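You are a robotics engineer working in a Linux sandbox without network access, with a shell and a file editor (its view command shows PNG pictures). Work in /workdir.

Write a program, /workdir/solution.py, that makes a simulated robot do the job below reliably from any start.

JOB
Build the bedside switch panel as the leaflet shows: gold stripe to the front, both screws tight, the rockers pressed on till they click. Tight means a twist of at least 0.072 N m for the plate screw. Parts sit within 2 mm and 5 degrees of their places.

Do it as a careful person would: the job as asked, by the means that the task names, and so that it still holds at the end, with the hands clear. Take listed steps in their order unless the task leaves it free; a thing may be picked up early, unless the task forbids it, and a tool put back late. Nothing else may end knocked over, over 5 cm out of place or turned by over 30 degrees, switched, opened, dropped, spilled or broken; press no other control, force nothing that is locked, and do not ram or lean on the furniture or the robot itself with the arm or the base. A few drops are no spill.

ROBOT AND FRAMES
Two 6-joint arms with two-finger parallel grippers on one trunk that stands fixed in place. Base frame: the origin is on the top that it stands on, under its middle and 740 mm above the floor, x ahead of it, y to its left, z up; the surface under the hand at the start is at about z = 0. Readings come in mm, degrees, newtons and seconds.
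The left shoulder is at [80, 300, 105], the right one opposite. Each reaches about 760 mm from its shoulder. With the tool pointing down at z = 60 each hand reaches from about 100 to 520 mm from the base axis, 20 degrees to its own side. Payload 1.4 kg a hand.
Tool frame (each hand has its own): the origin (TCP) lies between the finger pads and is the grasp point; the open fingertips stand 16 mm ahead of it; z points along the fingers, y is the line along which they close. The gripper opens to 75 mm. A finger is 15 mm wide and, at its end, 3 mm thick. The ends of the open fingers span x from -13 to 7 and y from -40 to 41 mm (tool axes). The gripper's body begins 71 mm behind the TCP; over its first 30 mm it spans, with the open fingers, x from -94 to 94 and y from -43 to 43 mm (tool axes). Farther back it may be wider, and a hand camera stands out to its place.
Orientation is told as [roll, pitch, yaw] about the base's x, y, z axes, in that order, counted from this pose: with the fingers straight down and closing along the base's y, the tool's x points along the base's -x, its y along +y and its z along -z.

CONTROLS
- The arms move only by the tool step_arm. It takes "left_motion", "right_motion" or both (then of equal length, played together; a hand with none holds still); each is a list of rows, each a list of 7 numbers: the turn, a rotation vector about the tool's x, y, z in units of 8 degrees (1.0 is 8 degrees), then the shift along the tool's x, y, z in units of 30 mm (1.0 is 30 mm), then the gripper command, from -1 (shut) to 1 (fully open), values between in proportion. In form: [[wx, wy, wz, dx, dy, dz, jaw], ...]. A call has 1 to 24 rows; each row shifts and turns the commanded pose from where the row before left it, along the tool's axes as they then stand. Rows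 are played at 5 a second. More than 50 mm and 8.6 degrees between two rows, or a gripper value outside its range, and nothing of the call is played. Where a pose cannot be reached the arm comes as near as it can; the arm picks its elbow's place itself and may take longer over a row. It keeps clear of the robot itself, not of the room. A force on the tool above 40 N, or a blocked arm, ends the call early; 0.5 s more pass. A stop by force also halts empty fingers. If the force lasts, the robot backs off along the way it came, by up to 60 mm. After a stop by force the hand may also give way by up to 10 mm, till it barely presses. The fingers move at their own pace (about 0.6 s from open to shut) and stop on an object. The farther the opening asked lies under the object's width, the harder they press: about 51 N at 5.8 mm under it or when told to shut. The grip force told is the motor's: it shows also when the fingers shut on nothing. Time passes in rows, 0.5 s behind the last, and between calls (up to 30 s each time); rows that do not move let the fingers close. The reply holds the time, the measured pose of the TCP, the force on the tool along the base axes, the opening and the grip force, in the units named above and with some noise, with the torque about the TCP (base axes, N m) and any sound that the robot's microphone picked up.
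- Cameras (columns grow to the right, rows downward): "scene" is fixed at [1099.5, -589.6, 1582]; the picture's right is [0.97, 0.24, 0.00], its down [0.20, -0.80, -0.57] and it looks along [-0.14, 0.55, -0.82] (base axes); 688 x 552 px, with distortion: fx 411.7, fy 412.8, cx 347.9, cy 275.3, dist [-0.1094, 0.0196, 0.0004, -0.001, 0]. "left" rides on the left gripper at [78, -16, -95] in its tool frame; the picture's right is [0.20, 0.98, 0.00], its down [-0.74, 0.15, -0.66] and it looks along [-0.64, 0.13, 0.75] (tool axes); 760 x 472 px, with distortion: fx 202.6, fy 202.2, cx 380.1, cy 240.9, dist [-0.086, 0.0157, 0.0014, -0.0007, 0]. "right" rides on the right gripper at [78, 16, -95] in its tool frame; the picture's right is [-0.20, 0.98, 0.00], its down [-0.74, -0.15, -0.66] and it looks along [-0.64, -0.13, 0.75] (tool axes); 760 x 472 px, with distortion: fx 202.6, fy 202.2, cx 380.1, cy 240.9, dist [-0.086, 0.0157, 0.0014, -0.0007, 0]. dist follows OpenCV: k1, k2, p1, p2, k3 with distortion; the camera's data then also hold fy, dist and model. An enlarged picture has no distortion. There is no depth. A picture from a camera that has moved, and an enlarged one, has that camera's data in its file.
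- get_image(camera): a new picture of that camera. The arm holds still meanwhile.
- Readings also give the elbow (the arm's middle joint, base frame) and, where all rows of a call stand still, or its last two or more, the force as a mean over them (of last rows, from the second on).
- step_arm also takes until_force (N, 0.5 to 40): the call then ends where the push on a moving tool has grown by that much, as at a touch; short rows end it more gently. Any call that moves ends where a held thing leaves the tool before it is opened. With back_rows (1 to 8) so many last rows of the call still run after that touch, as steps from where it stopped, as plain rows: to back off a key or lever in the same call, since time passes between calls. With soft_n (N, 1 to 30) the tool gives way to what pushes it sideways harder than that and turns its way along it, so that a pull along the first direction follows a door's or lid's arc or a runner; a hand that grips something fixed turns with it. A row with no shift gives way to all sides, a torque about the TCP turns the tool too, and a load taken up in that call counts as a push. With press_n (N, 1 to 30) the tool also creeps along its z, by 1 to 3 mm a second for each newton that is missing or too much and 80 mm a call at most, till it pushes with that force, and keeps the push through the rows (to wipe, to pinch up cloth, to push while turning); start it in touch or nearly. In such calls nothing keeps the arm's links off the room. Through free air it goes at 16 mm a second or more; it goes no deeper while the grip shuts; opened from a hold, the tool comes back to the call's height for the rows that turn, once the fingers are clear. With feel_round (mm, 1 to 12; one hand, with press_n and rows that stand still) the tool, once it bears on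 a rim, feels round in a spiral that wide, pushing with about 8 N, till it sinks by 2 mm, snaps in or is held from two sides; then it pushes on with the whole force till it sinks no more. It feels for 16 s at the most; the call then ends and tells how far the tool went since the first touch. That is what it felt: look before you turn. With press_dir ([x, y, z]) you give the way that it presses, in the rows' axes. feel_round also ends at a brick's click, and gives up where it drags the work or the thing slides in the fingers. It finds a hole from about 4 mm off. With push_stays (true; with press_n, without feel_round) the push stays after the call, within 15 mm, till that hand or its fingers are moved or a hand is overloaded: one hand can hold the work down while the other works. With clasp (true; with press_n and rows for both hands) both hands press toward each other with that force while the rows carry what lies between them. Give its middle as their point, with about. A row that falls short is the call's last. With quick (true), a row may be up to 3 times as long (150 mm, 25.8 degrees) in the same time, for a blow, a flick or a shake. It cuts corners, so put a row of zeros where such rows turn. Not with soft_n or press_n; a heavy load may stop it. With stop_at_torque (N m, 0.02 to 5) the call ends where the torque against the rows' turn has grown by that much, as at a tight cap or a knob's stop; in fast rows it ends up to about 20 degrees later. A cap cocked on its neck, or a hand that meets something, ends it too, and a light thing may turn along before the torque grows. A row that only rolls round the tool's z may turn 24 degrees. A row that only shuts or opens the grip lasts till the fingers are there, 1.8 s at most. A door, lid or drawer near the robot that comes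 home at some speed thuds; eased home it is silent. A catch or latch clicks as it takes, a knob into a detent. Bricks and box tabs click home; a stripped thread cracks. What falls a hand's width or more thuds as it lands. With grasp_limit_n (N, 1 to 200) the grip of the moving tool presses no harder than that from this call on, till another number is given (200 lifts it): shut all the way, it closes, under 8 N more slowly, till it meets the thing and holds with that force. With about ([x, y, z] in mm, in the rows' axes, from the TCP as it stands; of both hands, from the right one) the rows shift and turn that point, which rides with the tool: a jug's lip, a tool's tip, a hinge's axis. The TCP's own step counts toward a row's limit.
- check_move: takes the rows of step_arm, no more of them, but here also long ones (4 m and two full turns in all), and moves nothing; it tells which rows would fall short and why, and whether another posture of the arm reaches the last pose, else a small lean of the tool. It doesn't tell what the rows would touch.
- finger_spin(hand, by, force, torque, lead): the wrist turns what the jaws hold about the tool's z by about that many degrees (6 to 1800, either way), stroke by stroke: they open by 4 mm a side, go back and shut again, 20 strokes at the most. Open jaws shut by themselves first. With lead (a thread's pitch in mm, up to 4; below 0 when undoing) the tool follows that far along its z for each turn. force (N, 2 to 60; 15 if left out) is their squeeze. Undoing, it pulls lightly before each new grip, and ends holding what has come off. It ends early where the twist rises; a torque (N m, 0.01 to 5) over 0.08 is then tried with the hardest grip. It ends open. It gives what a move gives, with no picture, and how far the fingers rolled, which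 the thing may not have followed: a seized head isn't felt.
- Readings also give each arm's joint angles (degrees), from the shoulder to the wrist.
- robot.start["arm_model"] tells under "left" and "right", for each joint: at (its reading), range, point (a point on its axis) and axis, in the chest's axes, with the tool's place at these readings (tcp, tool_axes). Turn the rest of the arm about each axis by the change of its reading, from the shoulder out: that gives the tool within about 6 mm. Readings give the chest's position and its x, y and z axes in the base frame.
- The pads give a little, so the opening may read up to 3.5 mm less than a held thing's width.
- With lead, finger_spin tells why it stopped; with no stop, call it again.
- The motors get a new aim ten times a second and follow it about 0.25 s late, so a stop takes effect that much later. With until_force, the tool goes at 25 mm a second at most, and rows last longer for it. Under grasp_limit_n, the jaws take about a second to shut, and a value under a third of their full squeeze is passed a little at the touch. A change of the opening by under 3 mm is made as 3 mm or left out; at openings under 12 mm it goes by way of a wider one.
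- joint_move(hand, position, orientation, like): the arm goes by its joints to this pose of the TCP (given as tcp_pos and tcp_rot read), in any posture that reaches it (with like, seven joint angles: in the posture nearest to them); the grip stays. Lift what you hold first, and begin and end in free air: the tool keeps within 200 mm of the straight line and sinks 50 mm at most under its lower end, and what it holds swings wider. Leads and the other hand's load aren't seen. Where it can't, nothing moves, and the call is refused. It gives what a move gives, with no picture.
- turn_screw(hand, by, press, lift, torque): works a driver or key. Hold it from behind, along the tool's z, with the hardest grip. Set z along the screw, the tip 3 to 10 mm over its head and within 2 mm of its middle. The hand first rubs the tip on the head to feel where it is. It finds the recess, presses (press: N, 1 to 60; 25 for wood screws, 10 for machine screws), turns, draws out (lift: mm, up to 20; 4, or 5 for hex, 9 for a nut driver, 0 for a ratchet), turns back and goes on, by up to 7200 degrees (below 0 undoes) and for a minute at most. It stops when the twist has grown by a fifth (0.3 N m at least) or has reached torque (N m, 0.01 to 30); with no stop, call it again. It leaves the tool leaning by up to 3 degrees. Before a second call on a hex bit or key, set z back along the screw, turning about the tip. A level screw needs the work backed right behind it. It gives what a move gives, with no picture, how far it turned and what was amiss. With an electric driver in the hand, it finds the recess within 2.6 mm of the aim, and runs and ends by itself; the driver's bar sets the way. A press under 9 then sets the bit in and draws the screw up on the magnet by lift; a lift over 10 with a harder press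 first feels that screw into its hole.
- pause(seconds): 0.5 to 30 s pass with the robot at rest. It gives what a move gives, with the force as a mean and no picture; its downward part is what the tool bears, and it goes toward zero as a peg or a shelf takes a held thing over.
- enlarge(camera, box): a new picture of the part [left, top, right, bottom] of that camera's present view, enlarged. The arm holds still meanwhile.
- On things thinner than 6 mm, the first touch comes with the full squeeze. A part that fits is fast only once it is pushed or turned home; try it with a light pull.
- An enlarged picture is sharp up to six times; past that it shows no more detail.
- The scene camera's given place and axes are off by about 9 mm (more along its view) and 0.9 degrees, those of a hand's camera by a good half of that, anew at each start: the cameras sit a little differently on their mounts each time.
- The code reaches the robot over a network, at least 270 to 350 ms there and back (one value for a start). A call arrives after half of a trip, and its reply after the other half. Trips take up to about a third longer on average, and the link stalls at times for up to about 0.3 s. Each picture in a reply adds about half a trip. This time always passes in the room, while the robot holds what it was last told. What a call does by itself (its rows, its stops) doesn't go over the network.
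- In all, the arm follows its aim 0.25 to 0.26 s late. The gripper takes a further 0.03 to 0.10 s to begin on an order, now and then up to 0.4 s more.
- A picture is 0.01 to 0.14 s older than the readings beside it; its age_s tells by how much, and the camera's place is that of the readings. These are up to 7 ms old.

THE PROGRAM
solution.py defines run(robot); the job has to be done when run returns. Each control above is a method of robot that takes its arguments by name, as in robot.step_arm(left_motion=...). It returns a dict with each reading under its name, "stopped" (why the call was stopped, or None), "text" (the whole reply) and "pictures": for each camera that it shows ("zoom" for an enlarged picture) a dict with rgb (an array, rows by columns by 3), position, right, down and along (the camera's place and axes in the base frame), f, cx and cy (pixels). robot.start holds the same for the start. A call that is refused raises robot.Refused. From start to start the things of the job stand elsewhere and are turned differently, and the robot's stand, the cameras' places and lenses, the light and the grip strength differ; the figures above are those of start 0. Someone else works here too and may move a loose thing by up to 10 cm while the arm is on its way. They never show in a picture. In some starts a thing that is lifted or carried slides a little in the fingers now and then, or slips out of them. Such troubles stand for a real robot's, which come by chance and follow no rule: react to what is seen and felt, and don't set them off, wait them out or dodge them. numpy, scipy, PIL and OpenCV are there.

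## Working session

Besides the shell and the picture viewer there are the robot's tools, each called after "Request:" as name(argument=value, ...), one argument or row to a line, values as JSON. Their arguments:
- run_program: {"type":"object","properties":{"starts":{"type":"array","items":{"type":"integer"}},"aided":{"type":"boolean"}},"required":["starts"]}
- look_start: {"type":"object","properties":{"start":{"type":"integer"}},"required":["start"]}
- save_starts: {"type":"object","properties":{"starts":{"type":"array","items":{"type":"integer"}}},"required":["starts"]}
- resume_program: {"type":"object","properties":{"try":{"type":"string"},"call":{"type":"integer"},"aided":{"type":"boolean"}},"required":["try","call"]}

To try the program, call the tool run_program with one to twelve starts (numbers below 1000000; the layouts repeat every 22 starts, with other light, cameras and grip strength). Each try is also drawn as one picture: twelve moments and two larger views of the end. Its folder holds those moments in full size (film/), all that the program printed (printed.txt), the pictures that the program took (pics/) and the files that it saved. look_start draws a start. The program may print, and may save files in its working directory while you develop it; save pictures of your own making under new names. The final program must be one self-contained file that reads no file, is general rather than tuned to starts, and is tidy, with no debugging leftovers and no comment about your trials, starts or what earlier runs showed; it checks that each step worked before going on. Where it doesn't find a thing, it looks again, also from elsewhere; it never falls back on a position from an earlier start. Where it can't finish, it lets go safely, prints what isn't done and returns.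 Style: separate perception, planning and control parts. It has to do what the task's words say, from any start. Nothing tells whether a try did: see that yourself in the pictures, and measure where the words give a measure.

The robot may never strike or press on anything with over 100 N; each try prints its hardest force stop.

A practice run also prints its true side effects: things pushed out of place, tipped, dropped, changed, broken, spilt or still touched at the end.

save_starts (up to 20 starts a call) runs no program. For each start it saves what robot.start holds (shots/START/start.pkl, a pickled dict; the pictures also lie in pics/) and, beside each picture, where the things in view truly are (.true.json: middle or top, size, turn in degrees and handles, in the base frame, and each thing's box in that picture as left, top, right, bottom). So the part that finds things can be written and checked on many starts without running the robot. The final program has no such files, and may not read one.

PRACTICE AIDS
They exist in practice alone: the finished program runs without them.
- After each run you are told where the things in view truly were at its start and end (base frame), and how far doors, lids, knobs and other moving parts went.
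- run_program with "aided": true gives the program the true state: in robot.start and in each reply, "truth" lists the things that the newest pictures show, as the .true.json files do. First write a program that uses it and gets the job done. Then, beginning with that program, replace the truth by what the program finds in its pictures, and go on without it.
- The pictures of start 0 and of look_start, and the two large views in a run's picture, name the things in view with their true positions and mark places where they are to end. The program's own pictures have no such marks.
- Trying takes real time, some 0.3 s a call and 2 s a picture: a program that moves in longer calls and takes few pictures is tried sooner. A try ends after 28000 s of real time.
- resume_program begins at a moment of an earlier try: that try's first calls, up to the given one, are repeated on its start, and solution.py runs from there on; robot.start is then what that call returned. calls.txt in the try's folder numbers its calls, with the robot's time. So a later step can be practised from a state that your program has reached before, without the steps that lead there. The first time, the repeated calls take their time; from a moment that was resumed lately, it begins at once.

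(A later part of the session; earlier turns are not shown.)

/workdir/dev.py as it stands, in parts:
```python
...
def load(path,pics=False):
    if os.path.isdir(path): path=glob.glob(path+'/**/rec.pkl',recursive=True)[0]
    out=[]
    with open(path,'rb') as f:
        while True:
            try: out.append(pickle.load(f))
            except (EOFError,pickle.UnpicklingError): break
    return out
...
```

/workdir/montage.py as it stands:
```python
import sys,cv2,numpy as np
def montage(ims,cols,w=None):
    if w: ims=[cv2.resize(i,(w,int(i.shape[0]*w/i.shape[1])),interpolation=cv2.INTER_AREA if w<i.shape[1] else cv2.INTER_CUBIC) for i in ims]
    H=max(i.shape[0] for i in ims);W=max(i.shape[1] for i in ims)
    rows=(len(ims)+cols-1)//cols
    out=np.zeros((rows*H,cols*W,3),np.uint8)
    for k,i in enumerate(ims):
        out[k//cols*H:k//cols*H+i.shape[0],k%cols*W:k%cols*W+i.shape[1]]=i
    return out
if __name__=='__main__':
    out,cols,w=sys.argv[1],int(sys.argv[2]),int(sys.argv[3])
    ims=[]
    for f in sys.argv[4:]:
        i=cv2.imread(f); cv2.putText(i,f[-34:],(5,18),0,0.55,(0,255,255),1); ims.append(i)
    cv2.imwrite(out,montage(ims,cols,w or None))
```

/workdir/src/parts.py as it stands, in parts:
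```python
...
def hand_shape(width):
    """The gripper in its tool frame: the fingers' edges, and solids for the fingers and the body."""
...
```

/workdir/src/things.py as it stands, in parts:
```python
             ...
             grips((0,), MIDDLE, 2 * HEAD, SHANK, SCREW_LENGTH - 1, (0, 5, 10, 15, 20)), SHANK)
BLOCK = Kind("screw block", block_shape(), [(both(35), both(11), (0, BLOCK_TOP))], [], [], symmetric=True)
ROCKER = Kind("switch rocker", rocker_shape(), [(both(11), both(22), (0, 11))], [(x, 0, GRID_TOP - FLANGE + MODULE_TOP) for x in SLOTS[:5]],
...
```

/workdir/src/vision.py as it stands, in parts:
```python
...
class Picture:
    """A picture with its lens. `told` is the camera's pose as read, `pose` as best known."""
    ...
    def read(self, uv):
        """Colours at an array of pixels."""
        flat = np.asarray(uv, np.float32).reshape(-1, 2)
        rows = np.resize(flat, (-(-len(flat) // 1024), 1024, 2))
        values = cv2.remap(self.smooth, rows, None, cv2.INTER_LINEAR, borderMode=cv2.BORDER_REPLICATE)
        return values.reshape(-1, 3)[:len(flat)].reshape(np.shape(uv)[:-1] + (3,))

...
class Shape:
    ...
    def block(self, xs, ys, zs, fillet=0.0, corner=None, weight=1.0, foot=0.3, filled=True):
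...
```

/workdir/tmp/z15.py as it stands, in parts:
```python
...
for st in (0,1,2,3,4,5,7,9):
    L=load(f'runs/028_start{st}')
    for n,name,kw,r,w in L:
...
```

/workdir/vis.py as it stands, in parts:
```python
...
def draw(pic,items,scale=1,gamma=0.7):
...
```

```bash
cd /workdir; cat src/build.py src/screw.py
```

```text
# ======================================================================================
# Control: building the panel
# ======================================================================================


class Builder(Bench):
    """Takes the parts up and fits them."""

    def sight(self, arm, thing, shift=5.0, turn=5.0):
        """Where a loose thing lies as the arm's camera sees it from here, or None."""
        kind = thing.kind
        large = kind in (GRID, COVER)
        shot = arm.look(None if large else apply(thing.pose, kind.corners + np.sign(kind.corners - 1e-3) * (shift + 2, shift + 2, 2)))
        fit = spot(arm.calibration, shot, kind.shape, thing.pose, shift, turn)
        self.robot.note('sight', kind=kind.name, guess=thing.pose, fit=fit.pose, support=fit.support, amount=fit.amount, camera=shot.camera, tool=arm.tool, width=arm.width)
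        if fit.support < 0.4 or fit.amount < 25:
            return None
        seen = inv(shot.camera) @ fit.pose
        arm.survey.add(thing.key, thing.pose[2, 3], shot, fit)
        arm.survey.adjust()
        T = arm.aim(shot).camera @ seen
        thing.pose = flat_pose(*T[:2, 3], thing.pose[2, 3], yaw_of(T))
        return flat_pose(*T[:3, 3], yaw_of(T))

    def in_hand(self, arm, thing, held, shot, shift):
        """The held thing's pose in the tool's frame, or None where it does not show."""
        tool = shot.camera @ inv(arm.calibration.lens)
        fit = spot_held(shot, thing.kind.shape, tool, held, shift)
        self.robot.note('held', kind=thing.kind.name, guess=tool @ held, fit=fit.pose, support=fit.support, amount=fit.amount, camera=shot.camera, tool=tool, width=arm.width)
        return inv(tool) @ fit.pose if fit.support > 0.35 and fit.amount > 20 else None

    def pick(self, arm, thing, grip):
        """Take a thing up and return its pose in the tool's frame."""
        handling = Handling(self.scene, arm, thing)
        self.use(arm).opening = handling.opening(grip, thing.pose)
        arm.travel(self.above(arm, thing.pose @ grip.pose, 30), self.scene.obstacles())
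        T = self.sight(arm, thing)
        if T is None:
            raise Trouble(f"the {thing.kind.name} is not where it was")
        arm.land(T @ grip.pose, self.above(arm, T @ grip.pose, 12), TIP, (2.0, 1.0))
        arm.fingers(0, grasp_limit_n=200)
        held = grip.squared(inv(arm.tool) @ T)
        if abs(arm.width - grip.width + 1.5) > 3.5:
            raise Trouble(f"the {thing.kind.name} was not gripped {arm.width} {grip.width}")
        thing.key = object()
        arm.load = np.c_[apply(held, thing.kind.skin), np.full(len(thing.kind.skin), 2.0)]
        arm.glide(self.above(arm, arm.tool, 35), 12)
        large = thing.kind in (GRID, COVER)
        shot = arm.look(None if large else apply(arm.tool @ held, thing.kind.corners * 1.2 - (0, 0, 2)))
        held = self.in_hand(arm, thing, held, shot, 3.0)
        if held is None:
            raise Trouble(f"the {thing.kind.name} is not in the hand")
        return held

    def above(self, arm, T, height):
        """The pose over T, by this height or as near to it as the arm reaches."""
        while height > 10 and arm.kinematics.margin(arm.kinematics.forward(arm.calibration.joints(shifted(T, height * Z)))) < 1.5:
            height -= 2
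        return shifted(T, height * Z)

    def release(self, arm, opening, rise=30):
        arm.fingers(opening)
        arm.load = NO_LOAD
        arm.glide(self.above(arm, arm.tool, rise), 12)

    def set_down(self, arm, thing, held, grip, T):
        obstacles = self.scene.obstacles(thing)
        arm.travel(self.above(arm, T @ inv(held), 25), obstacles)
        arm.glide(shifted(T @ inv(held), -1.5 * Z), 8)
        now = arm.tool @ held
        thing.pose = flat_pose(*now[:2, 3], T[2, 3], yaw_of(now))
        self.release(arm, min(grip.width + 12, 75))

    def fetch(self, arm, thing, seat):
        cost, placing, first, staging = Handling(self.scene, arm, thing).choose(seat, self.scene.box)
        if placing is None:
            raise Trouble(f"the {thing.kind.name} can't be brought to its place")
        self.robot.note('choice', kind=thing.kind.name, cost=cost, grip=(placing.grip.turn, placing.grip.lean, placing.grip.centre, placing.short), first=first and (first.turn, first.lean), staging=staging)
        if first is not None:
            self.set_down(arm, thing, self.pick(arm, thing, first), first, staging)
        return placing, self.pick(arm, thing, placing.grip)

    def aim_at(self, arm, thing, held, seat, box, shift):
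        """From over the seat: the box's pose as the camera sees it, and the thing's pose in the hand."""
        kind = thing.kind
        if kind in (GRID, COVER):
            shot = arm.look(None)
        else:
            near = np.vstack([apply(box @ seat, kind.corners * (1, 1, 0) + np.sign(kind.corners) * (14, 10, 0) + kind.entry * Z),
                              apply(arm.tool @ held, kind.corners)])
            shot = arm.look(near)
        held = self.in_hand(arm, thing, held, shot, 1.0)
        if held is None:
            raise Trouble(f"the {kind.name} is not in the hand")
        shape = Shape().add(self.scene.assembly_shape(), inv(seat))
        fit = spot(arm.calibration, shot, shape, box @ seat, shift, 1.0, [(kind.shape, arm.tool @ held)])
        self.robot.note('seat', kind=kind.name, guess=box @ seat, fit=fit.pose, support=fit.support, amount=fit.amount, camera=shot.camera, tool=arm.tool, width=arm.width, held=held, seat=seat, cov=fit.covariance,
                        inside=[(t.kind.name, t.seat) for t in self.scene.things if t.seat is not None])
        if fit.support < 0.35:
            raise Trouble("the box is not where it was")
        return fit.pose @ inv(seat), held

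    def insert(self, arm, thing, placing, held):
        """Lower a held thing into its seat; returns the box's pose as the arm sees it, and the thing's in the hand."""
        kind, seat, box = thing.kind, placing.seat, self.scene.box

        def over(height, side=np.zeros(3)):
            return shifted(box @ seat @ kind.dipped(side @ seat[:3, :3]) @ inv(held), height * Z)

        def offset():
            return apply(inv(box), (arm.tool @ held)[:3, 3]) - seat[:3, 3]

        first = np.array([-1.0, 1.0, 0]) * (kind.plug is not None)
        arm.travel(self.above(arm, over(kind.entry, first), 18), self.scene.obstacles(thing))
        box, held = self.aim_at(arm, thing, held, seat, box, 6)
        for attempt in range(8):
            side = first * (1, (-1) ** (attempt // 2), 0)
            arm.land(over(kind.entry + 4, side), self.above(arm, over(kind.entry + 4, side), 10), held[:3, 3], (1.5, 2.0))
            box, held = self.aim_at(arm, thing, held, seat, box, 1.5)
            short, point = Handling(self.scene, arm, thing).short(seat @ inv(held), arm.width), held[:3, 3]
            log = [offset()]
            arm.glide(over(kind.entry - 2, side), 4)
            log.append(offset())
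            if side.any():
                way = box[:3, :3] @ (side * (2.5, 3.2, 0))
                arm.bear([-2 * Z, -3 * Z, -Z], point)
                arm.bear([0.6 * way - 2 * Z, way - 2 * Z, way - 2 * Z, way - 4 * Z, 0.6 * way - 4 * Z, 0.2 * way - 3 * Z], point)
            log.append(offset())
            arm.glide(over(short - 1), 3, (-2 * Z, point))
            log.append(offset())
            if offset()[2] > short + 1.5:
                arm.bear([-4 * Z, -6 * Z, -6 * Z, -3 * Z], point)
            arm.bear([-Z, 0 * Z], point)
            log.append(offset())
            entered = offset()[2] < max(short + 2.5, kind.entry - min(4.5, 0.6 * kind.entry))
            self.robot.note('insert', kind=kind.name, log=np.array(log), short=short)
            if entered:
                return box, held
        raise Trouble(f"the {kind.name} does not go in")


# ======================================================================================
# Control: screws and rockers
# ======================================================================================


class Finisher(Builder):
    """Runs the screws in with the fingers and presses the rockers on."""

    THREAD, PITCH = SHANK - (COVER_TOP - LEDGE), 0.8
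    SQUEEZE, TWIST = 20.0, 0.10
    PRESSES = (3, 7, 11, 15, 18, 21, 24, 27, 30, 33)

    def sight_screw(self, arm, screw):
        """Where a screw stands in its block, as the arm's camera sees it from here."""
        block = self.scene.loose(BLOCK)[0]
        at = inv(block.pose) @ screw.pose
        shot = arm.look(apply(block.pose, [(at[0, 3] + x, y, z) for x in both(28) for y in both(19) for z in (0, 28)]))
        fit = spot(arm.calibration, shot, Shape().add(BLOCK.shape).add(SCREW.shape, at), block.pose, 5, 5)
        self.robot.note('sight', kind=BLOCK.name, guess=block.pose, fit=fit.pose, support=fit.support, amount=fit.amount, camera=shot.camera, tool=arm.tool, width=arm.width) #dev
        own = refine(SCREW.shape, pose((fit.pose @ at)[:3, 3]), shot.pictures, [0.5, 0.5] + [0.05] * 4, [(BLOCK.shape, fit.pose)], reach=1)
        self.robot.note('sight', kind=SCREW.name, guess=pose((fit.pose @ at)[:3, 3]), fit=own.pose, support=own.support, amount=own.amount, camera=shot.camera, tool=arm.tool, width=arm.width) #dev
        if min(fit.support, own.support) < 0.35:
            raise Trouble("the screw is not where it was")
        return own.pose[:3, 3]

    def screw_in_hand(self, arm, held, shot):
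        tool = shot.camera @ inv(arm.calibration.lens)
        fit = locate(SCREW.shape, tool @ held, shot.pictures, lattice(x=(2, 0.5), y=(2, 0.5)), 0.5, [2, 2, 0.03, 0.05, 0.05, 0.05])
        self.robot.note('held', kind=SCREW.name, guess=tool @ held, fit=fit.pose, support=fit.support, amount=fit.amount, camera=shot.camera, tool=tool, width=arm.width) #dev
        if fit.support < 0.3 or arm.width < HEAD:
            raise Trouble("the screw is not in the hand")
        return inv(tool) @ fit.pose

    def take_screw(self, arm, screw, grip):
        """Draw a screw out of its block and return its pose in the tool's frame."""
        obstacles, deeper = self.scene.obstacles(screw), shifted(grip.pose, -2.5 * Z)

        def room(yaw):
            poses = [shifted(flat_pose(*screw.pose[:3, 3], yaw) @ deeper, h * Z) for h in (6, 30)]
            return min(min(arm.kinematics.margin(T) - 4, arm.room(arm.calibration.joints(T), obstacles, 22), 9) for T in poses)

        yaw = max(range(-180, 180, 10), key=lambda yaw: room(yaw) - abs(yaw) / 100)
        self.robot.note('screwpick', yaw=yaw, room=room(yaw)) #dev
        self.use(arm).opening = 22
        arm.travel(shifted(flat_pose(*screw.pose[:3, 3], yaw) @ deeper, 28 * Z), self.scene.obstacles())
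        T = flat_pose(*self.sight_screw(arm, screw), yaw)
        arm.land(T @ deeper, shifted(T @ deeper, 12 * Z), TIP, (1.2, 1.0))
        arm.fingers(0, grasp_limit_n=200)
        held = inv(arm.tool) @ T
        held[1, 3] = 0
        if abs(arm.width - 2 * HEAD + 0.8) > 2.2:
            raise Trouble("the screw was not gripped")
        arm.load = np.c_[apply(held, SCREW.skin), np.full(len(SCREW.skin), 2.0)]
        arm.glide(shifted(arm.tool, 30 * Z), 8)
        return self.screw_in_hand(arm, held, arm.look(apply(arm.tool @ held, SCREW.corners * (3, 3, 1.2))))

    def see_hole(self, arm, seat, hole, shift, held=None):
        """A picture of the cover round a screw's seat, and that seat's pose in it; `hole` is the pose expected."""
        inward = -np.sign(seat[0, 3])
        near = apply(hole, [(inward * x, y, SHANK) for x in (-18, 32) for y in both(44)])
        others = [] if held is None else [(SCREW.shape, arm.tool @ held)]
        shot = arm.look(np.vstack([near] + [apply(T, SCREW.corners) for _, T in others]))
        shape = Shape().add(self.scene.assembly_shape({COVER: 1.0}), inv(seat))
        fit = spot(arm.calibration, shot, shape, hole, shift, 1.0, others)
        self.robot.note('seat', kind=SCREW.name, guess=hole, fit=fit.pose, support=fit.support, amount=fit.amount, camera=shot.camera, tool=arm.tool, width=arm.width, held=held, seat=seat, inside=[(COVER.name, COVER.seats[0])]) #dev
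        if fit.support < 0.35:
            raise Trouble("the cover is not where it was")
        return shot, fit.pose

    def start_screw(self, arm, screw, seat, spin, held):
        """Lower a held screw through the cover onto its thread; returns the seat's pose as the arm sees it."""
        hole, correction = self.scene.box @ seat, np.zeros(3)

        def over(height):
            return flat_pose(*(hole[:3, 3] + correction + height * Z), spin.first) @ inv(held)

        def offset():
            return (arm.tool @ held)[:3, 3] - hole[:3, 3] - correction

        arm.travel(self.above(arm, over(SHANK), 16), self.scene.obstacles(screw))
        hole = self.see_hole(arm, seat, hole, 5, held)[1]
        for attempt in range(10):
            arm.land(over(SHANK + 3), over(SHANK + 11), held[:3, 3], (0.9, 1.2))
            shot, hole = self.see_hole(arm, seat, hole, 1.5, held)
            held = self.screw_in_hand(arm, held, shot)
            log = [offset()] #dev
            arm.glide(over(SHANK - 3.5), 3)
            log.append(offset()) #dev
            if offset()[2] < SHANK - 1.8:
                arm.glide(over(self.THREAD - 3), 3)
                log.append(offset()) #dev
            self.robot.note('insert', kind=SCREW.name, log=np.array(log), short=0) #dev
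            if offset()[2] < self.THREAD + 2.5:
                return shifted(hole, correction)
            ray = hole[:3, 3] - shot.camera[:3, 3]
            if offset()[2] > SHANK - 1.8:
                correction = correction + 0.7 * ray / ray[2] * (offset()[2] - SHANK + 0.7)
        raise Trouble("the screw does not find its hole")

    def screw_height(self, arm, seat, hole):
        """How far a screw's head stands above the cover, and its seat's pose as the arm sees it."""
        shot, hole = self.see_hole(arm, seat, hole, 1.5)
        upright = pose(hole[:3, 3] + 2.5 * Z)
        fit = locate(SCREW.shape, upright, shot.pictures, lattice(x=(0.5, 0.5), y=(0.5, 0.5), z=(4.5, 0.5)), 0.5,
                     [0.4, 0.4, 5, 0.05, 0.05, 0.05], [(COVER.shape, hole @ inv(seat) @ COVER.seats[0])])
        self.robot.note('check', kind=SCREW.name, guess=pose(hole[:3, 3]), fit=fit.pose, support=fit.support, amount=fit.amount, camera=shot.camera, tool=arm.tool, width=arm.width) #dev
        return fit.pose[2, 3] - hole[2, 3], hole

    def stroke(self, arm, spin, point, angles, push=0.0, **options):
        path = [arm.calibration.joints(spin.tool(point, turned)) for turned in np.linspace(*angles, 15)[1:]]
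        return arm.drive(path, 38, [arm.bias(-push * Z, TIP, q) for q in path] if push else None, **options)

    def tighten(self, arm, seat, hole, spin):
        height, stops, squeeze, twist = self.THREAD, 0, self.SQUEEZE, self.TWIST
        point = hole[:3, 3] + (height - 2.5) * Z
        for count in range(int(12 * 360 / spin.sweep)):
            done = self.stroke(arm, spin, point, (0, spin.sweep), 2.5, stop_at_torque=twist)
            turned = wrap(spin.first - yaw_of(arm.tool @ inv(spin.grip.pose)) - 90) + 90
            r = self.robot._last #dev
            self.robot.note('stroke', turned=turned, tip=(arm.tool @ inv(spin.grip.pose))[:3, 3] - hole[:3, 3], lag=arm.lag[5], torque=r['left_torque'][2] * 100, grip=r['left_grasp_force'], width=arm.width, squeeze=squeeze, twist=twist * 100) #dev
            height = max(height - self.PITCH * turned / 360, 0)
            arm.fingers(spin.OPEN)
            point = hole[:3, 3] + max(height - 2.5, 0.3) * Z
            if not done:
                stops += 1
                arm.glide(shifted(arm.tool, 12 * Z))
                arm.resume()
                self.stroke(arm, spin, point + 12 * Z, (turned, 0))
                arm.glide(spin.tool(point), 6)
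            else:
                self.stroke(arm, spin, point + 0.7 * Z, (spin.sweep, 0))
            if count % 3 == 0 or not done:
                seen, hole = self.screw_height(arm, seat, hole)
                height = np.clip(seen, 0, self.THREAD)
                point = hole[:3, 3] + max(height - 2.5, 0.3) * Z
                if not done and seen < 1.0:
                    if seat[0, 3] > 0 and stops >= 3: return
                    if stops >= 2 and seat[0, 3] < 0:
                        squeeze, twist = min(squeeze * 1.3, 200), twist * 1.3
                        if twist > 0.6: return
            miss = arm.miss(spin.tool(point), TIP)[:3]
            if np.hypot(*miss[:2]) > 2 or abs(miss[2]) > 1.2:
                arm.land(spin.tool(point), spin.tool(point + 7 * Z), TIP, (1.5, 1.0))
            self.robot.note('regrip', miss=miss) #dev
            arm.fingers(0, grasp_limit_n=squeeze)
        raise Trouble("the screw does not come tight")

    def fit_screw(self, arm, screw, seat):
        spin = Spinning(arm, self.scene.box @ seat, self.scene.obstacles(screw))
        if spin.grip is None:
            raise Trouble("the screw's hole is out of reach")
        self.robot.note('spin', lean=spin.grip.lean, first=spin.first, sweep=spin.sweep) #dev
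        hole = self.start_screw(arm, screw, seat, spin, self.take_screw(arm, screw, spin.grip))
        screw.seat, arm.load = seat, NO_LOAD
        try:
            self.tighten(arm, seat, hole, spin)
        finally:
            self.release(arm, spin.OPEN)

    def press(self, arm, point):
        """Press down harder and harder with a point of the tool till something snaps."""
        for force in self.PRESSES:
            done = arm.bear([(1.5 - force) * Z] + [-force * Z] * 3, point)
            if "snap" in arm.text or "click" in arm.text or not done:
                break
        snapped = "snap" in arm.text or "click" in arm.text
        self.robot.note('press', force=force, snapped=snapped, read=arm.force) #dev
        if done:
            arm.bear([-force * share * Z for share in (0.6, 0.3, 0.1, 0)], point)
        return snapped

    def clip(self, arm, thing, placing, held):
        """Set a held rocker on its switch and press it on; returns the box's pose as the arm sees it."""
        seat, box = placing.seat, self.scene.box

        def over(height):
            return shifted(box @ seat @ inv(held), height * Z)

        def offset():
            return apply(inv(box), (arm.tool @ held)[:3, 3]) - seat[:3, 3]

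        arm.travel(self.above(arm, over(thing.kind.entry), 18), self.scene.obstacles(thing))
        box, held = self.aim_at(arm, thing, held, seat, box, 6)
        for attempt in range(4):
            arm.land(over(9), self.above(arm, over(9), 9), held[:3, 3], (1.0, 1.5))
            box, held = self.aim_at(arm, thing, held, seat, box, 1.5)
            log = [offset()] #dev
            arm.glide(over(-1), 3)
            log.append(offset()) #dev
            if np.hypot(*offset()[:2]) < 1.0 + 0.3 * attempt and self.press(arm, held[:3, 3]):
                log.append(offset()) #dev
                self.robot.note('insert', kind=ROCKER.name, log=np.array(log), short=0) #dev
                return box
            self.robot.note('insert', kind=ROCKER.name, log=np.array(log), short=-1) #dev
            arm.glide(over(12))
            arm.resume()
        raise Trouble("the rocker does not click on")
```

```bash
cd /workdir; cat src/devlog.py tmp/aid.py tmp/x0.py tmp/x5.py tmp/x8.py tmp/base.py dev.py; cat tmp/a1.py tmp/a2.py
```

```text
import pickle as _pickle, os as _os
class Rec:
    """dev: wraps the robot and records all replies"""
    def __init__(self, robot):
        self._r = robot; self.start = robot.start; self.Refused = robot.Refused; self.n = 0
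        self._f = open('rec.pkl', 'wb'); self._save('start', {}, robot.start)
    def _save(self, name, kw, r):
        d = dict(r)
        if d.get('pictures'):
            d['pictures'] = {c: {k: (cv2.imencode('.png', v, [cv2.IMWRITE_PNG_COMPRESSION, 1])[1] if k == 'rgb' else v) for k, v in p.items()} for c, p in d['pictures'].items()}
        _pickle.dump((self.n, name, kw, d, time.time()), self._f); self._f.flush()
    def note(self, what, **kw):
        _pickle.dump((self.n, 'note:' + what, kw, {}, time.time()), self._f); self._f.flush()
    def __getattr__(self, name):
        def call(**kw):
            self.n += 1
            r = self._last = getattr(self._r, name)(**kw)
            self._save(name, kw, r)
            return r
        return call
class _P(_pickle.Pickler):
    def persistent_id(self,o):
        if isinstance(o,Rec): return ('robot',)
        if isinstance(o,Kind): return ('kind',[k for k,v in globals().items() if v is o and k.isupper()][0])
        if isinstance(o,Grip):
            for k,v in globals().items():
                if isinstance(v,Kind) and k.isupper() and o in v.grips: return ('grip',k,v.grips.index(o))
        if isinstance(o,type) and globals().get(o.__name__) is o: return ('class',o.__name__)
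def checkpoint(robot,*state):
    with open(f'ck_{robot.n}.pkl','wb') as f: _P(f).dump(state)
def restore(robot,data):
    import io
    class U(_pickle.Unpickler):
        def persistent_load(self,p):
            return robot if p[0]=='robot' else globals()[p[1]].grips[p[2]] if p[0]=='grip' else globals()[p[1]]
    return U(io.BytesIO(data)).load()

KINDS={k.name:k for k in (TERMINAL,GRID,SWITCH,JACK,SOCKET,COVER,ROCKER,SCREW,BLOCK)}
def tpose(t): return flat_pose(t['centre'][0],t['centre'][1],t['foot_top_z'][0],t['yaw'])
def aided_scene(truth,leaflet):
    s=Scene();s.leaflet=leaflet
    for t in truth:
        if t['name']=='wall box': s.box=tpose(t)
        elif t['name'] in KINDS: s.things.append(Thing(KINDS[t['name']],tpose(t)))
    g=[t for t in s.things if t.kind is GRID][0].pose
    dy=-50 if g[1,3]<-345 else 0
    s.trays=[flat_pose(475.5,315+dy,0,90),g@pose((0,36.5,-14))]
    s.things+=[Thing(SCREW,flat_pose(376,y+dy,4,0)) for y in (327,369)]+[Thing(BLOCK,flat_pose(376,348+dy,4,90))]
    s.fixtures=[(pose((372,422+dy,0)),both(17),both(17),(0,47)),(pose((372,422+dy,0)),both(12),both(12),(0,137)),(pose((250,560,0)),both(150),both(95),(0,80))]
    return s
def stations(yard):
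    return dict(R0=Station(yard,0,{1:(7,6),2:(14,10)}),L0=Station(yard,0,{0:(12,9),2:(20,14)}),L1=Station(yard,0,{0:(12,9),2:(50,14)}),M90=Station(yard,90,{2:(26,12),1:(30,15)}))

def tool(p,yaw=0,lean=0,swing=0):
    return pose(p,rot('z',yaw)@rot('y',-lean)@rot('x',swing)@DOWN)
def quick_cal(b,a,TR):
    side=a.side;sg=a.kinematics.sign;c=a.calibration;a.resume();ob=b.scene.obstacles();b.use(a)
    p=a.tool[:3,3];a.glide(tool((p[0]+20,p[1],190),0,15),30);S=[]
    for T in (tool((430,sg*300,220),0,25),tool((430,sg*260,200),-sg*40,20),pose((470,sg*250,200),rot('y',-20)@rot('z',-sg*100)@DOWN),pose((490,sg*200,200),rot('z',-sg*20)@rot('y',-20)@rot('x',-sg*20)@rot('z',-sg*100)@DOWN)):
        a.travel(T,ob);S.append(a.look(None))
    for o in S: o.pictures[0].pose=c.lens;o.pictures[0].hidden_by=[]
    f=locate(hand_shape(75),np.eye(4),[o.pictures[0] for o in S],lattice(x=(9,3),y=(9,1.5),z=(9,3)),1.5,[5,5,5,.7,.7,.7])
    a.survey.add_fingers(c.lens,f);a.survey.adjust()
    SH={'wall box':box_shape(),'grid frame':grid_shape(),'cover plate':cover_shape()}
    todo=[(0,'grid frame'),(1,'grid frame'),(1,'cover plate'),(0,'cover plate'),(2,'cover plate'),(2,'grid frame'),(3,'wall box'),(0,'wall box'),(1,'wall box')] if side=='right' else [(3,'wall box'),(0,'wall box'),(1,'wall box'),(2,'wall box')]
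    for j,(i,name) in enumerate(todo):
        o=a.aim(S[i]);T=a.survey.places.get(name,TR[name])
        sd=np.sqrt(np.diag(c.doubt(o.q,o.lag,T[:3,3])))
        off=lattice(x=(27,3),y=(27,3),z=(16,4),yaw=(4,2),roll=(3,3),pitch=(3,3)) if j==0 else lattice(x=(15,2.5),y=(15,2.5),z=(6,3),yaw=(3,1.5))
        f=locate(SH[name],T,o.pictures,off,2.5,[20]*3+[5]*3 if j==0 else np.maximum(sd*2,[8,8,2,.5,.5,2]))
        if f.support>.45 and f.amount>25: a.survey.add(name,TR[name][2,3],o,f);a.survey.adjust()
    return [a.aim(o).pictures[0] for o in S]
def aided_start(robot,cls):
    b=cls(robot);TR={t['name']:tpose(t) for t in robot.start['truth']}
    b.scene=aided_scene(robot.start['truth'],flat_pose(305,0,0,90))
    P=quick_cal(b,b.left,TR)+quick_cal(b,b.right,TR)
    f=locate(leaflet_shape(),flat_pose(305,0,0,90),P,lattice(x=(20,4),y=(60,4),yaw=(6,1.5)),3,[50,50,.3,.1,.1,5])
    b.scene.leaflet=flat_pose(*f.pose[:2,3],0,yaw_of(f.pose));print('leaflet',state_of(f.pose).round(),round(f.support,2))
    b.yard=Yard(b.scene,b.arms)
    return b
def resumed(robot,path):
    st=restore(robot,open(path,'rb').read());return st
def check(b,arm,thing,box):
    kind=thing.kind;T=box@thing.seat
    shot=arm.look(None if kind in(GRID,COVER) else apply(T,kind.corners*1.5))
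    f=spot(arm.calibration,shot,kind.shape,T,2,3)
    b.robot.note('check',kind=kind.name,guess=T,fit=f.pose,support=f.support,amount=f.amount,camera=shot.camera,tool=arm.tool,width=arm.width)
def fit_part(b,arm,kind,i,extra=None):
    sc=b.scene
    thing=min([t for t in sc.things if t.kind is kind and t.seat is None],key=lambda t:t.pose[1,3])
    placing,held=b.fetch(arm,thing,kind.seats[i])
    box,held=b.insert(arm,thing,placing,held)
    if extra: extra(box,held)
    thing.seat=placing.seat;b.release(arm,placing.grip.width+(4 if placing.short else 8))
    check(b,arm,thing,box);checkpoint(b.robot,b);print(kind.name,i,'done at',b.robot.n)
def heard(t): return [l for l in t.split('\n') if not l.startswith(('left','right','chest','time'))]

def at129(robot):
    robot=Rec(robot);robot.n=129;b,=resumed(robot,'/workdir/runs/015_start0/ck_129.pkl');sc=b.scene
    fresh=aided_scene([dict(name='grid frame',centre=(519,-310),foot_top_z=(14,),yaw=91)],None);sc.fixtures=fresh.fixtures
    for t in sc.things:
        if t.kind is SWITCH and t.seat is not None: t.seat=shifted(t.seat,1.9*Z)
        if t.kind is SCREW: t.pose=shifted(t.pose,(1,3,0))
    return robot,b
def refind(b,arm):
    sc=b.scene;seen={}
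    arm.resume()
    for pts in ([(x,arm.kinematics.sign*y,10) for x in(380,600) for y in(200,450)],apply(sc.box,BOX.corners)):
        b.face(arm,np.array(pts,float),(300,360));arm.look(None)
        for t in b.robot._last['truth']: seen[t['name'],tuple(t['centre'])]=t
    for t in seen.values():
        if t['name']=='wall box' and np.linalg.norm(tpose(t)[:2,3]-sc.box[:2,3])>8: sc.box=tpose(t);b.box_moves+=1;print(' box moved')
    for kind in (TERMINAL,GRID,SWITCH,JACK,SOCKET,COVER,ROCKER):
        ts=[t for t in seen.values() if t['name']==kind.name]
        known=[t for t in sc.things if t.kind is kind]
        near=lambda t,k:np.linalg.norm(tpose(t)[:3,3]-sc.pose_of(k)[:3,3])<6 and abs(wrap(t['yaw']-yaw_of(sc.pose_of(k)),180))<8
        new=[t for t in ts if not any(near(t,k) for k in known)];lost=[k for k in sc.loose(kind) if not any(near(t,k) for t in ts)]
        for t,k in zip(new,lost): print(' moved',kind.name,state_of(k.pose).round(),'->',t['centre'],t['yaw'],t.get('tilt'));k.pose=tpose(t);k.key=object()
def fit_one(b,arm,kind,seat):
    sc=b.scene;thing=min(sc.loose(kind),key=lambda t:t.pose[1,3])
    if kind is SCREW: return b.fit_screw(arm,thing,seat)
    for sc.give in (0,4,8,12):
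        if Handling(sc,arm,thing).choose(seat,sc.box)[1]: break
    if sc.give: print(' give',sc.give)
    placing,held=b.fetch(arm,thing,seat)
    try: box=b.clip(arm,thing,placing,held) if kind is ROCKER else b.insert(arm,thing,placing,held)[0]
    except Trouble:
        if arm.width>placing.grip.width-6 and arm.opening==0:
            arm.glide(b.above(arm,arm.tool,25));arm.resume();b.set_down(arm,thing,held,placing.grip,thing.pose)
        raise
    thing.seat=placing.seat;b.release(arm,min(placing.grip.width+(4 if placing.short else 8),75));check(b,arm,thing,box)
def run(robot):
    robot=Rec(robot);b=aided_start(robot,Finisher);ST=stations(b.yard);sc=b.scene;L,R=b.left,b.right
    steps=[(TERMINAL,0,'R0',R),(GRID,0,'R0',R)]+[(SWITCH,i,'L0',L) for i in range(5)]+[(JACK,0,'L0',L),(SOCKET,0,'L0',L),(COVER,0,'M90',R),(SCREW,1,'M90',L),(SCREW,0,'L1',L)]+[(ROCKER,i,'L1',L) for i in range(5)]
    at=None;log=''
    for kind,i,station,arm in steps:
        for attempt in range(4):
            try:
                if at!=station:
                    sc.give=0;b.move_box(ST[station]);at=station
                if b.active is not arm: b.use(arm);b.see_box(arm,8,4)
                fit_one(b,arm,kind,kind.seats[i]);log+=f'{kind.name[:2]}{robot.n} ';break
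            except Trouble as e:
                print(robot.n,kind.name,i,'!',e)
                try:
                    a=b.active;a.load=NO_LOAD;a.fingers(min(max(a.width,0)+12,75));a.glide(b.above(a,a.tool,30));refind(b,a)
                except Trouble as e: print(' !!',e)
        else:
            if kind in(GRID,COVER): break
    print(log,robot._last.get('time_s'))
    b.park(b.active)
import sys,pickle,json,os
for f in os.environ.get('SRC','geom vision parts things calib plan').split(): exec(compile(open(f'src/{f}.py').read(),f'src/{f}.py','exec'))
from dev import *
import vis; vis.TRACE=Trace
from vis import draw,montage
exec(open('tmp/aid.py').read())
LF=pickle.load(open('data/leaf.pkl','rb'))
def truth(st):
    T={}
    for c in ('scene','left','right'):
        for t in json.load(open(f'shots/{st}/pics/000_{c}.true.json'))['things']: T[t['name'],tuple(t['centre'])]=t
    return list(T.values())
def scene_of(st): return aided_scene(truth(st),LF[int(st)%10])
import pickle,glob,cv2,numpy as np,os
np.set_printoptions(precision=2,suppress=True,linewidth=190)
def load(path,pics=False):
    if os.path.isdir(path): path=glob.glob(path+'/**/rec.pkl',recursive=True)[0]
    out=[]
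    with open(path,'rb') as f:
        while True:
            try: out.append(pickle.load(f))
            except (EOFError,pickle.UnpicklingError): break
    return out
def pic(p):
    p=dict(p)
    if p['rgb'].ndim<3: p['rgb']=cv2.imdecode(p['rgb'],cv2.IMREAD_COLOR)
    return p
def save(name,rgb): cv2.imwrite(name,rgb[...,::-1])
def head(path):
    return open(path).read().split("\nif __name__")[0]
import sys,os
os.environ['SRC']='geom vision parts things calib plan plan2 plan3'
exec(open('tmp/base.py').read())
L=load(sys.argv[1]);lo=int(sys.argv[2]) if len(sys.argv)>2 else 0;hi=int(sys.argv[3]) if len(sys.argv)>3 else 99999
only=sys.argv[4].split(',') if len(sys.argv)>4 else None
f=lambda v:' '.join(f'{x:.1f}' for x in v)
for n,name,kw,r,w in L:
    if not lo<=n<=hi: continue
    if name.startswith('note:'):
        name=name[5:]
        if only and name not in only: continue
        if 'fit' in kw and 'guess' in kw: print(n,name,kw.get('kind','')[:10],'|',f(difference(kw['fit'],kw['guess'])),'| sup',round(kw['support'],2),round(kw['amount']))
        elif name=='choice': print(n,name,kw['kind'],f(kw['grip'][:2]),kw['grip'][2],kw['grip'][3],kw['first'],kw['staging'] is not None and state_of(kw['staging']).round())
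        elif name=='insert': print(n,name,kw['short'],' > '.join(f(v if i==0 else v[:3]) for i,v in enumerate(kw['log'])))
        elif name not in('push','drag'): print(n,name,{k:(np.round(v,1).tolist() if isinstance(v,(np.ndarray,float)) else v) for k,v in kw.items()})
    elif 'text' in r and n:
        t=[l for l in r['text'].split('\n') if not l.startswith(('left','right','chest','time','truth','stops so far')) and l.strip()]
        if t and name not in('enlarge','get_image'): print(n,name,' / '.join(t)[:300])
import sys,os
os.environ['SRC']='geom vision parts things calib plan plan2 plan3'
exec(open('tmp/base.py').read())

def overlay(run,ns,cols=3,w=500,out='tmp/m1.png'):
    L=load(run);P={x[0]:x for x in L if x[3].get('pictures')};ims=[]
    for n in ns:
        p=Picture(pic(list(P[n][3]['pictures'].values())[0]));items=[]
        for m,name,kw,r,_ in L:
            if m==n and name.startswith('note:') and 'camera' in kw:
                p.pose=kw['camera'];p.hidden_by=[(hand_shape(max(kw['width'],0)),kw['tool'])]
                k=KINDS.get(kw.get('kind'))
                if name in('note:sight','note:held','note:check'): items.append((k.shape,kw['fit']))
                elif name=='note:seat':
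                    s=Shape().add(BOX.shape)
                    for nm,T in kw['inside']: s.add(KINDS[nm].shape,T)
                    items.append((s,kw['fit']@inv(kw['seat']),[(k.shape,kw['tool']@kw['held'])] if kw.get('held') is not None else []))
                hand=(hand_shape(max(kw['width'],0)),kw['camera']@inv(kw['lens']) if 'lens' in kw else kw['tool'])
        im=draw(p,items,gamma=0.55);cv2.putText(im,str(n),(5,18),0,0.6,(0,255,255),2);ims.append(im)
    cv2.imwrite(out,montage(ims,cols,w))
if __name__=='__main__': overlay(sys.argv[1],[int(a) for a in sys.argv[4:]],int(sys.argv[2]),int(sys.argv[3]))
```

```bash
cd /workdir; cat show.py; cat vis.py | head -40; ./py - <<'E'
from dev import *
L=load('runs/028_start7')
print([(n,name) for n,name,kw,r,w in L if r.get('pictures')][:14])
for t in L[0][3]['truth']: print(t['name'],t['centre'],t.get('size'),t['yaw'])
E
```

```text
import sys
from dev import *
from montage import montage
def show(run,ns,cols=3,w=None,out='tmp/m1.png'):
    L={x[0]:x for x in load(run) if x[3].get('pictures')}
    ims=[]
    for n in ns:
        if n not in L: continue
        for c,p in L[n][3]['pictures'].items():
            i=pic(p)['rgb'][...,::-1].copy();cv2.putText(i,f'{n} {c}',(5,18),0,0.55,(0,255,255),1);ims.append(i)
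    cv2.imwrite(out,montage(ims,cols,w))
if __name__=='__main__':
    show(sys.argv[1],[int(a) for a in sys.argv[4:]],int(sys.argv[2]),int(sys.argv[3]) or None)
from dev import *
from montage import montage
def draw(pic,items,scale=1,gamma=0.7):
    im=(255*(pic.rgb[...,::-1]/255.)**gamma).astype(np.uint8)
    im=cv2.resize(im,None,fx=scale,fy=scale,interpolation=cv2.INTER_CUBIC) if scale!=1 else np.ascontiguousarray(im)
    for k,it in enumerate(items):
        t=it if not isinstance(it,tuple) else TRACE(it[0],it[1],pic,5.0,it[2] if len(it)>2 else ())
        col=[(0,255,0),(255,0,255),(0,255,255),(255,255,0),(0,0,255)][k%5]
        for u in t.uv: cv2.circle(im,tuple(np.round(((u+.5)*scale-.5)*16).astype(int)),14,col,-1,cv2.LINE_AA,4)
    return im
[(0, 'start'), (4, 'get_image'), (6, 'get_image'), (8, 'get_image'), (10, 'get_image'), (15, 'get_image'), (17, 'get_image'), (19, 'get_image'), (21, 'get_image'), (32, 'get_image'), (41, 'get_image'), (51, 'get_image'), (60, 'get_image'), (69, 'get_image')]
wall box [500.0, -11.0, 24.0] [269.0, 105.0, 47.0] 16.0
grid frame [510.0, -354.0, 17.0] [256.0, 60.0, 5.0] 87.0
switch module [563.0, 161.0, 19.0] [24.0, 56.0, 30.0] 90.0
switch module [563.0, 213.0, 19.0] [24.0, 56.0, 30.0] 90.0
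cover plate [398.0, -347.0, 18.0] [269.0, 105.0, 8.0] 87.0
switch module [563.0, 265.0, 19.0] [24.0, 56.0, 30.0] 90.0
switch module [569.0, 379.0, 19.0] [24.0, 56.0, 30.0] 86.0
switch module [539.0, 434.0, 15.0] [24.0, 56.0, 30.0] 67.0
terminal block [574.0, -358.0, 14.0] [52.0, 20.0, 20.0] 87.0
telephone jack module [400.0, 157.0, 17.0] [24.0, 56.0, 26.0] 90.0
socket module [400.0, 220.0, 17.0] [49.0, 56.0, 26.0] 90.0
switch rocker [487.0, 161.0, 10.0] [22.0, 44.0, 11.0] 90.0
switch rocker [487.0, 369.0, 10.0] [22.0, 44.0, 11.0] 90.0
switch rocker [487.0, 213.0, 10.0] [22.0, 44.0, 11.0] 90.0
switch rocker [487.0, 265.0, 10.0] [22.0, 44.0, 11.0] 90.0
switch rocker [477.0, 316.0, 10.0] [22.0, 44.0, 11.0] 48.0
```

```bash
cd /workdir; ./py show.py runs/028_start7 2 740 4 6 8 10 15 17 19 21
```

```text
(no output)
```

View /workdir/tmp/m1.png

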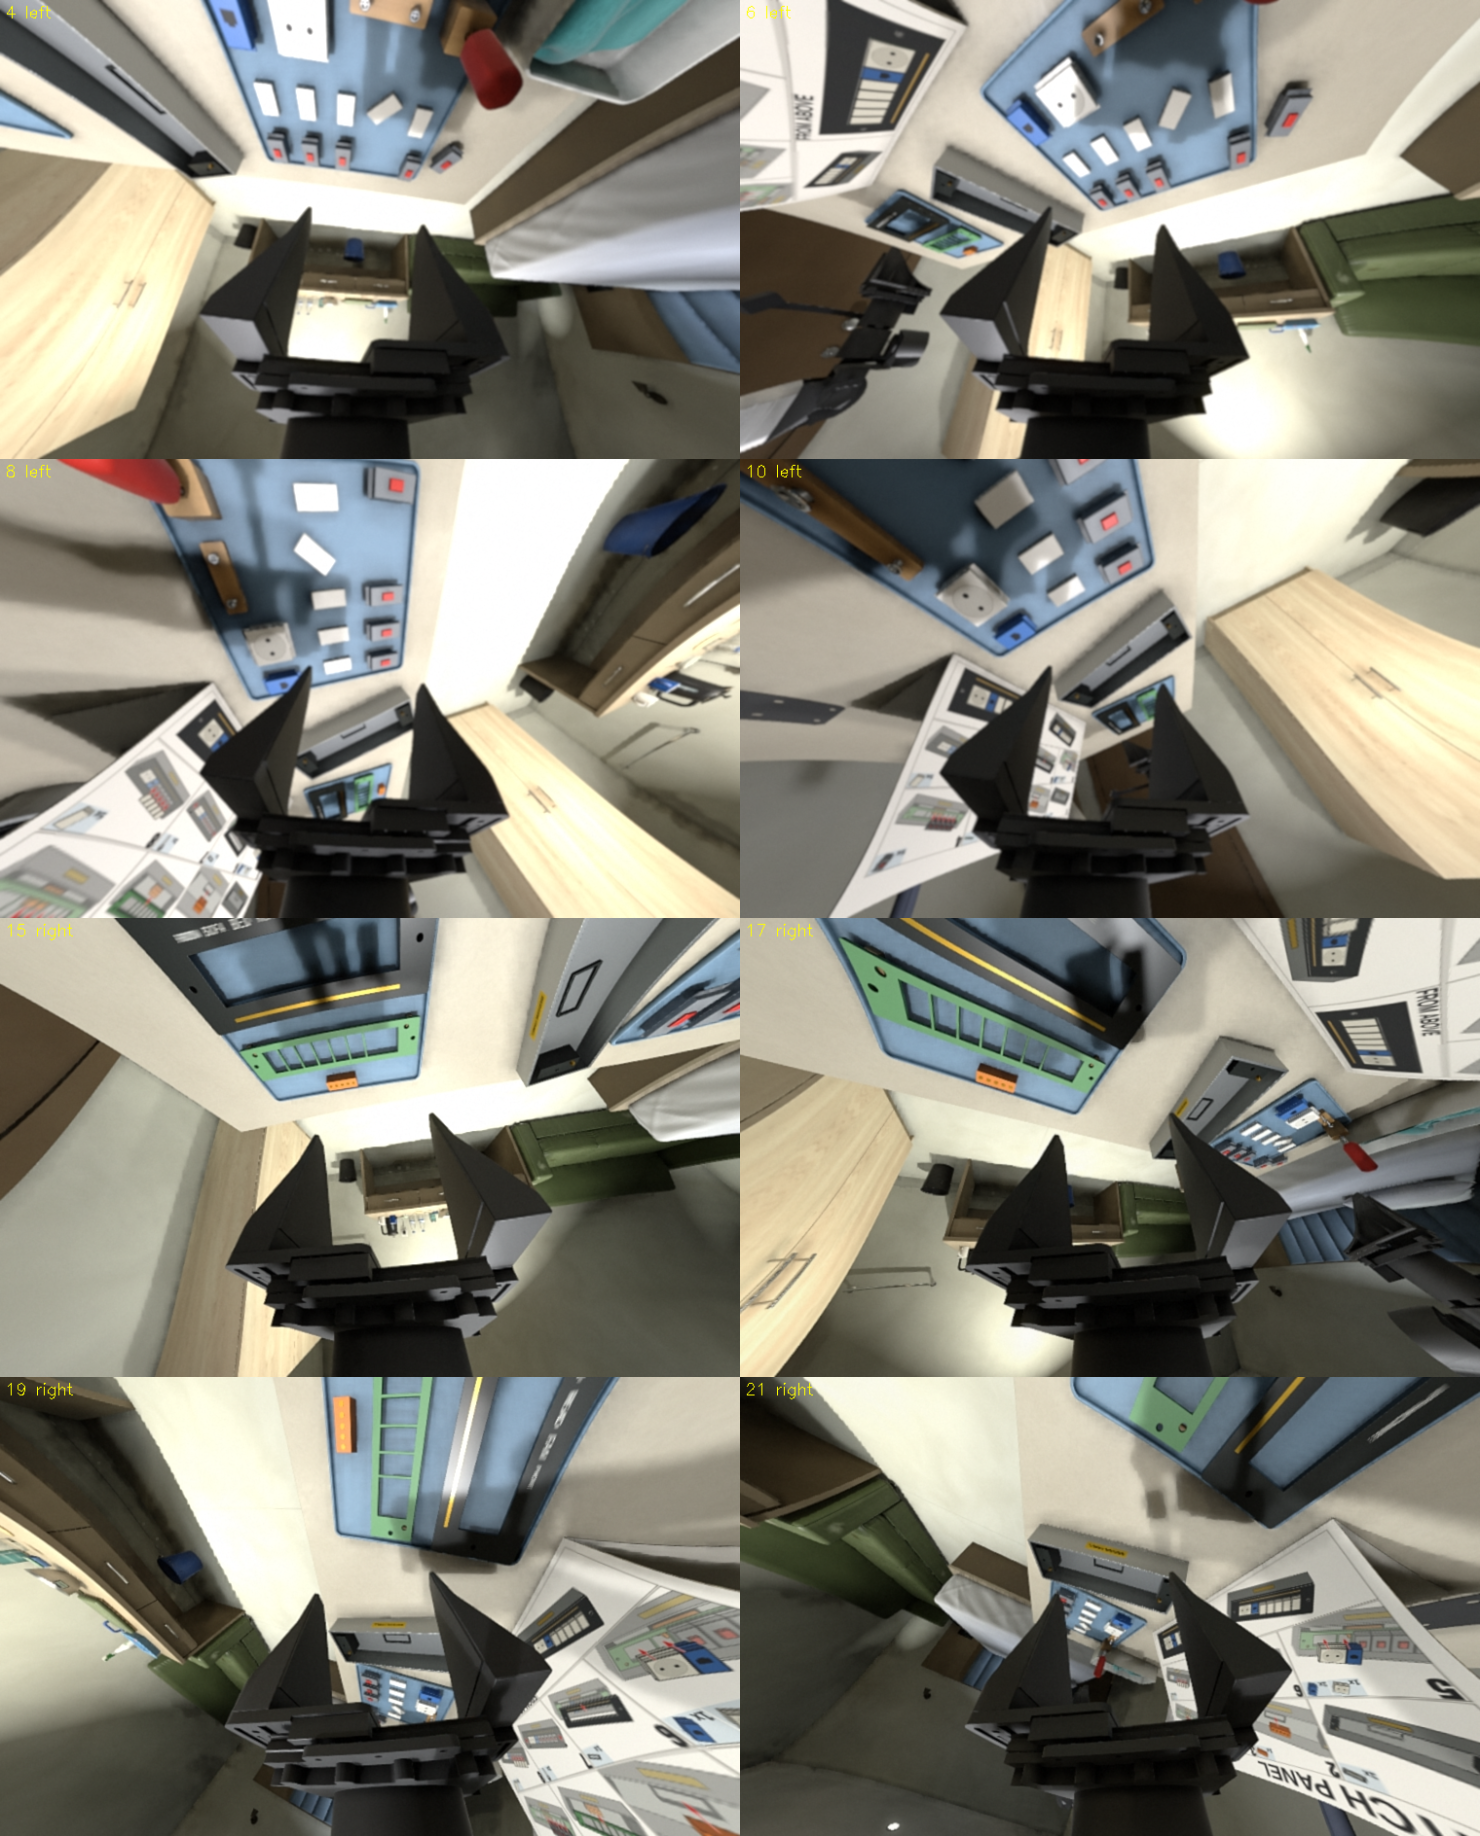

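```bash
cd /workdir; cat > tmp/y1.py <<'E'
import sys,os
os.environ['SRC']='geom vision parts things calib plan plan2 plan3'
exec(open('tmp/base.py').read())
import collections,re
C=collections.Counter()
for st in (0,1,2,3,4,5,7,9):
    L=load(f'runs/028_start{st}')
    for n,name,kw,r,w in L:
        if 'text' in r and n and name not in('enlarge','get_image'):
            for l in r['text'].split('\n'):
                if not l.startswith(('left_','right_','chest','time','truth','stops so far')) and l.strip():
                    C[name,re.sub(r'[-\d.]+','#',l)[:230],re.sub(r'[-\d.]+','#',str(r.get('stopped')))[:40]]+=1
for k,v in C.most_common(): print(v,k)
E
./py tmp/y1.py
```

```text
5781 ('step_arm', "left joints allow a turn about the tool's z of: [#, #]", 'None')
1250 ('step_arm', "right joints allow a turn about the tool's z of: [#, #]", 'None')
28 ('step_arm', 'the left upper arm leant on something, up to # N', 'None')
24 ('step_arm', 'the right upper arm leant on something, up to # N', 'None')
23 ('step_arm', "left joints allow a turn about the tool's z of: [#, #]", 'stopped in row # (left hand): the torque')
23 ('step_arm', 'stopped in row # (left hand): the torque grew by the amount asked; the commanded pose is now the measured one', 'stopped in row # (left hand): the torque')
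17 ('step_arm', 'heard: snap', 'None')
11 ('step_arm', "left joints allow a turn about the tool's z of: [#, #]", 'stopped in row # (left hand): the arm wa')
10 ('step_arm', 'stopped in row # (left hand): the arm was blocked; the commanded pose is now the measured one', 'stopped in row # (left hand): the arm wa')
3 ('step_arm', "left hand out of reach, approached as far as the arm can: row # (row #: the arm can't take that pose from this posture; short by # mm and # degrees)", 'None')
2 ('step_arm', 'heard: snap', 'stopped in row # (left hand): the arm wa')
2 ('step_arm', "left joints allow a turn about the tool's z of: [#, #]", 'stopped in row # (left hand): the held t')
2 ('step_arm', 'stopped in row # (left hand): the held thing left the tool; the commanded pose is now the measured one', 'stopped in row # (left hand): the held t')
2 ('step_arm', 'left hand out of reach, approached as far as the arm can: row # (row #: joint # at its end (# is at the shoulder); short by # mm and # degrees)', 'None')
1 ('step_arm', "left joints allow a turn about the tool's z of: [#, #]", 'stopped in row # (left hand): the force ')
1 ('step_arm', 'stopped in row # (left hand): the force on the tool passed its limit at # N (the readings are from after the stop); the commanded pose is now the measured one', 'stopped in row # (left hand): the force ')
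1 ('step_arm', 'stopped in row # (left hand): the arm was blocked (hand on something outside); the commanded pose is now the measured one', 'stopped in row # (left hand): the arm wa')
```

```bash
cd /workdir; cat > tmp/y3.py <<'E'
import sys,os
exec(open('tmp/a2.py').read().split("if __name__")[0])
ims=[];D=[]
for st in (0,1,2,3,4,5,7,9):
    L=load(f'runs/028_start{st}');P={x[0]:x for x in L if x[3].get('pictures')};k=0
    for n,name,kw,r,w in L:
        if name=='note:sight' and kw['kind']=='screw block':
            d=list(P[n][3]['pictures'].values())[0];D.append((st,n,d,kw))
            if k in(0,1) and len(ims)<12 and (k==0 or st in (1,4,3,5)):
                p=Picture(pic(d));p.pose=kw['camera'];p.hidden_by=[(hand_shape(max(kw['width'],0)),kw['tool'])]
                im=draw(p,[(BLOCK.shape,kw['fit'])],gamma=.55);cv2.putText(im,f'{st} {n} {kw["support"]:.2f}',(5,28),0,1,(0,255,255),2);ims.append(im)
            k+=1
pickle.dump(D,open('data/block.pkl','wb'));print(len(D))
cv2.imwrite('tmp/m1.png',montage(ims,4,370))
E
./py tmp/y3.py
```

```text
37
```

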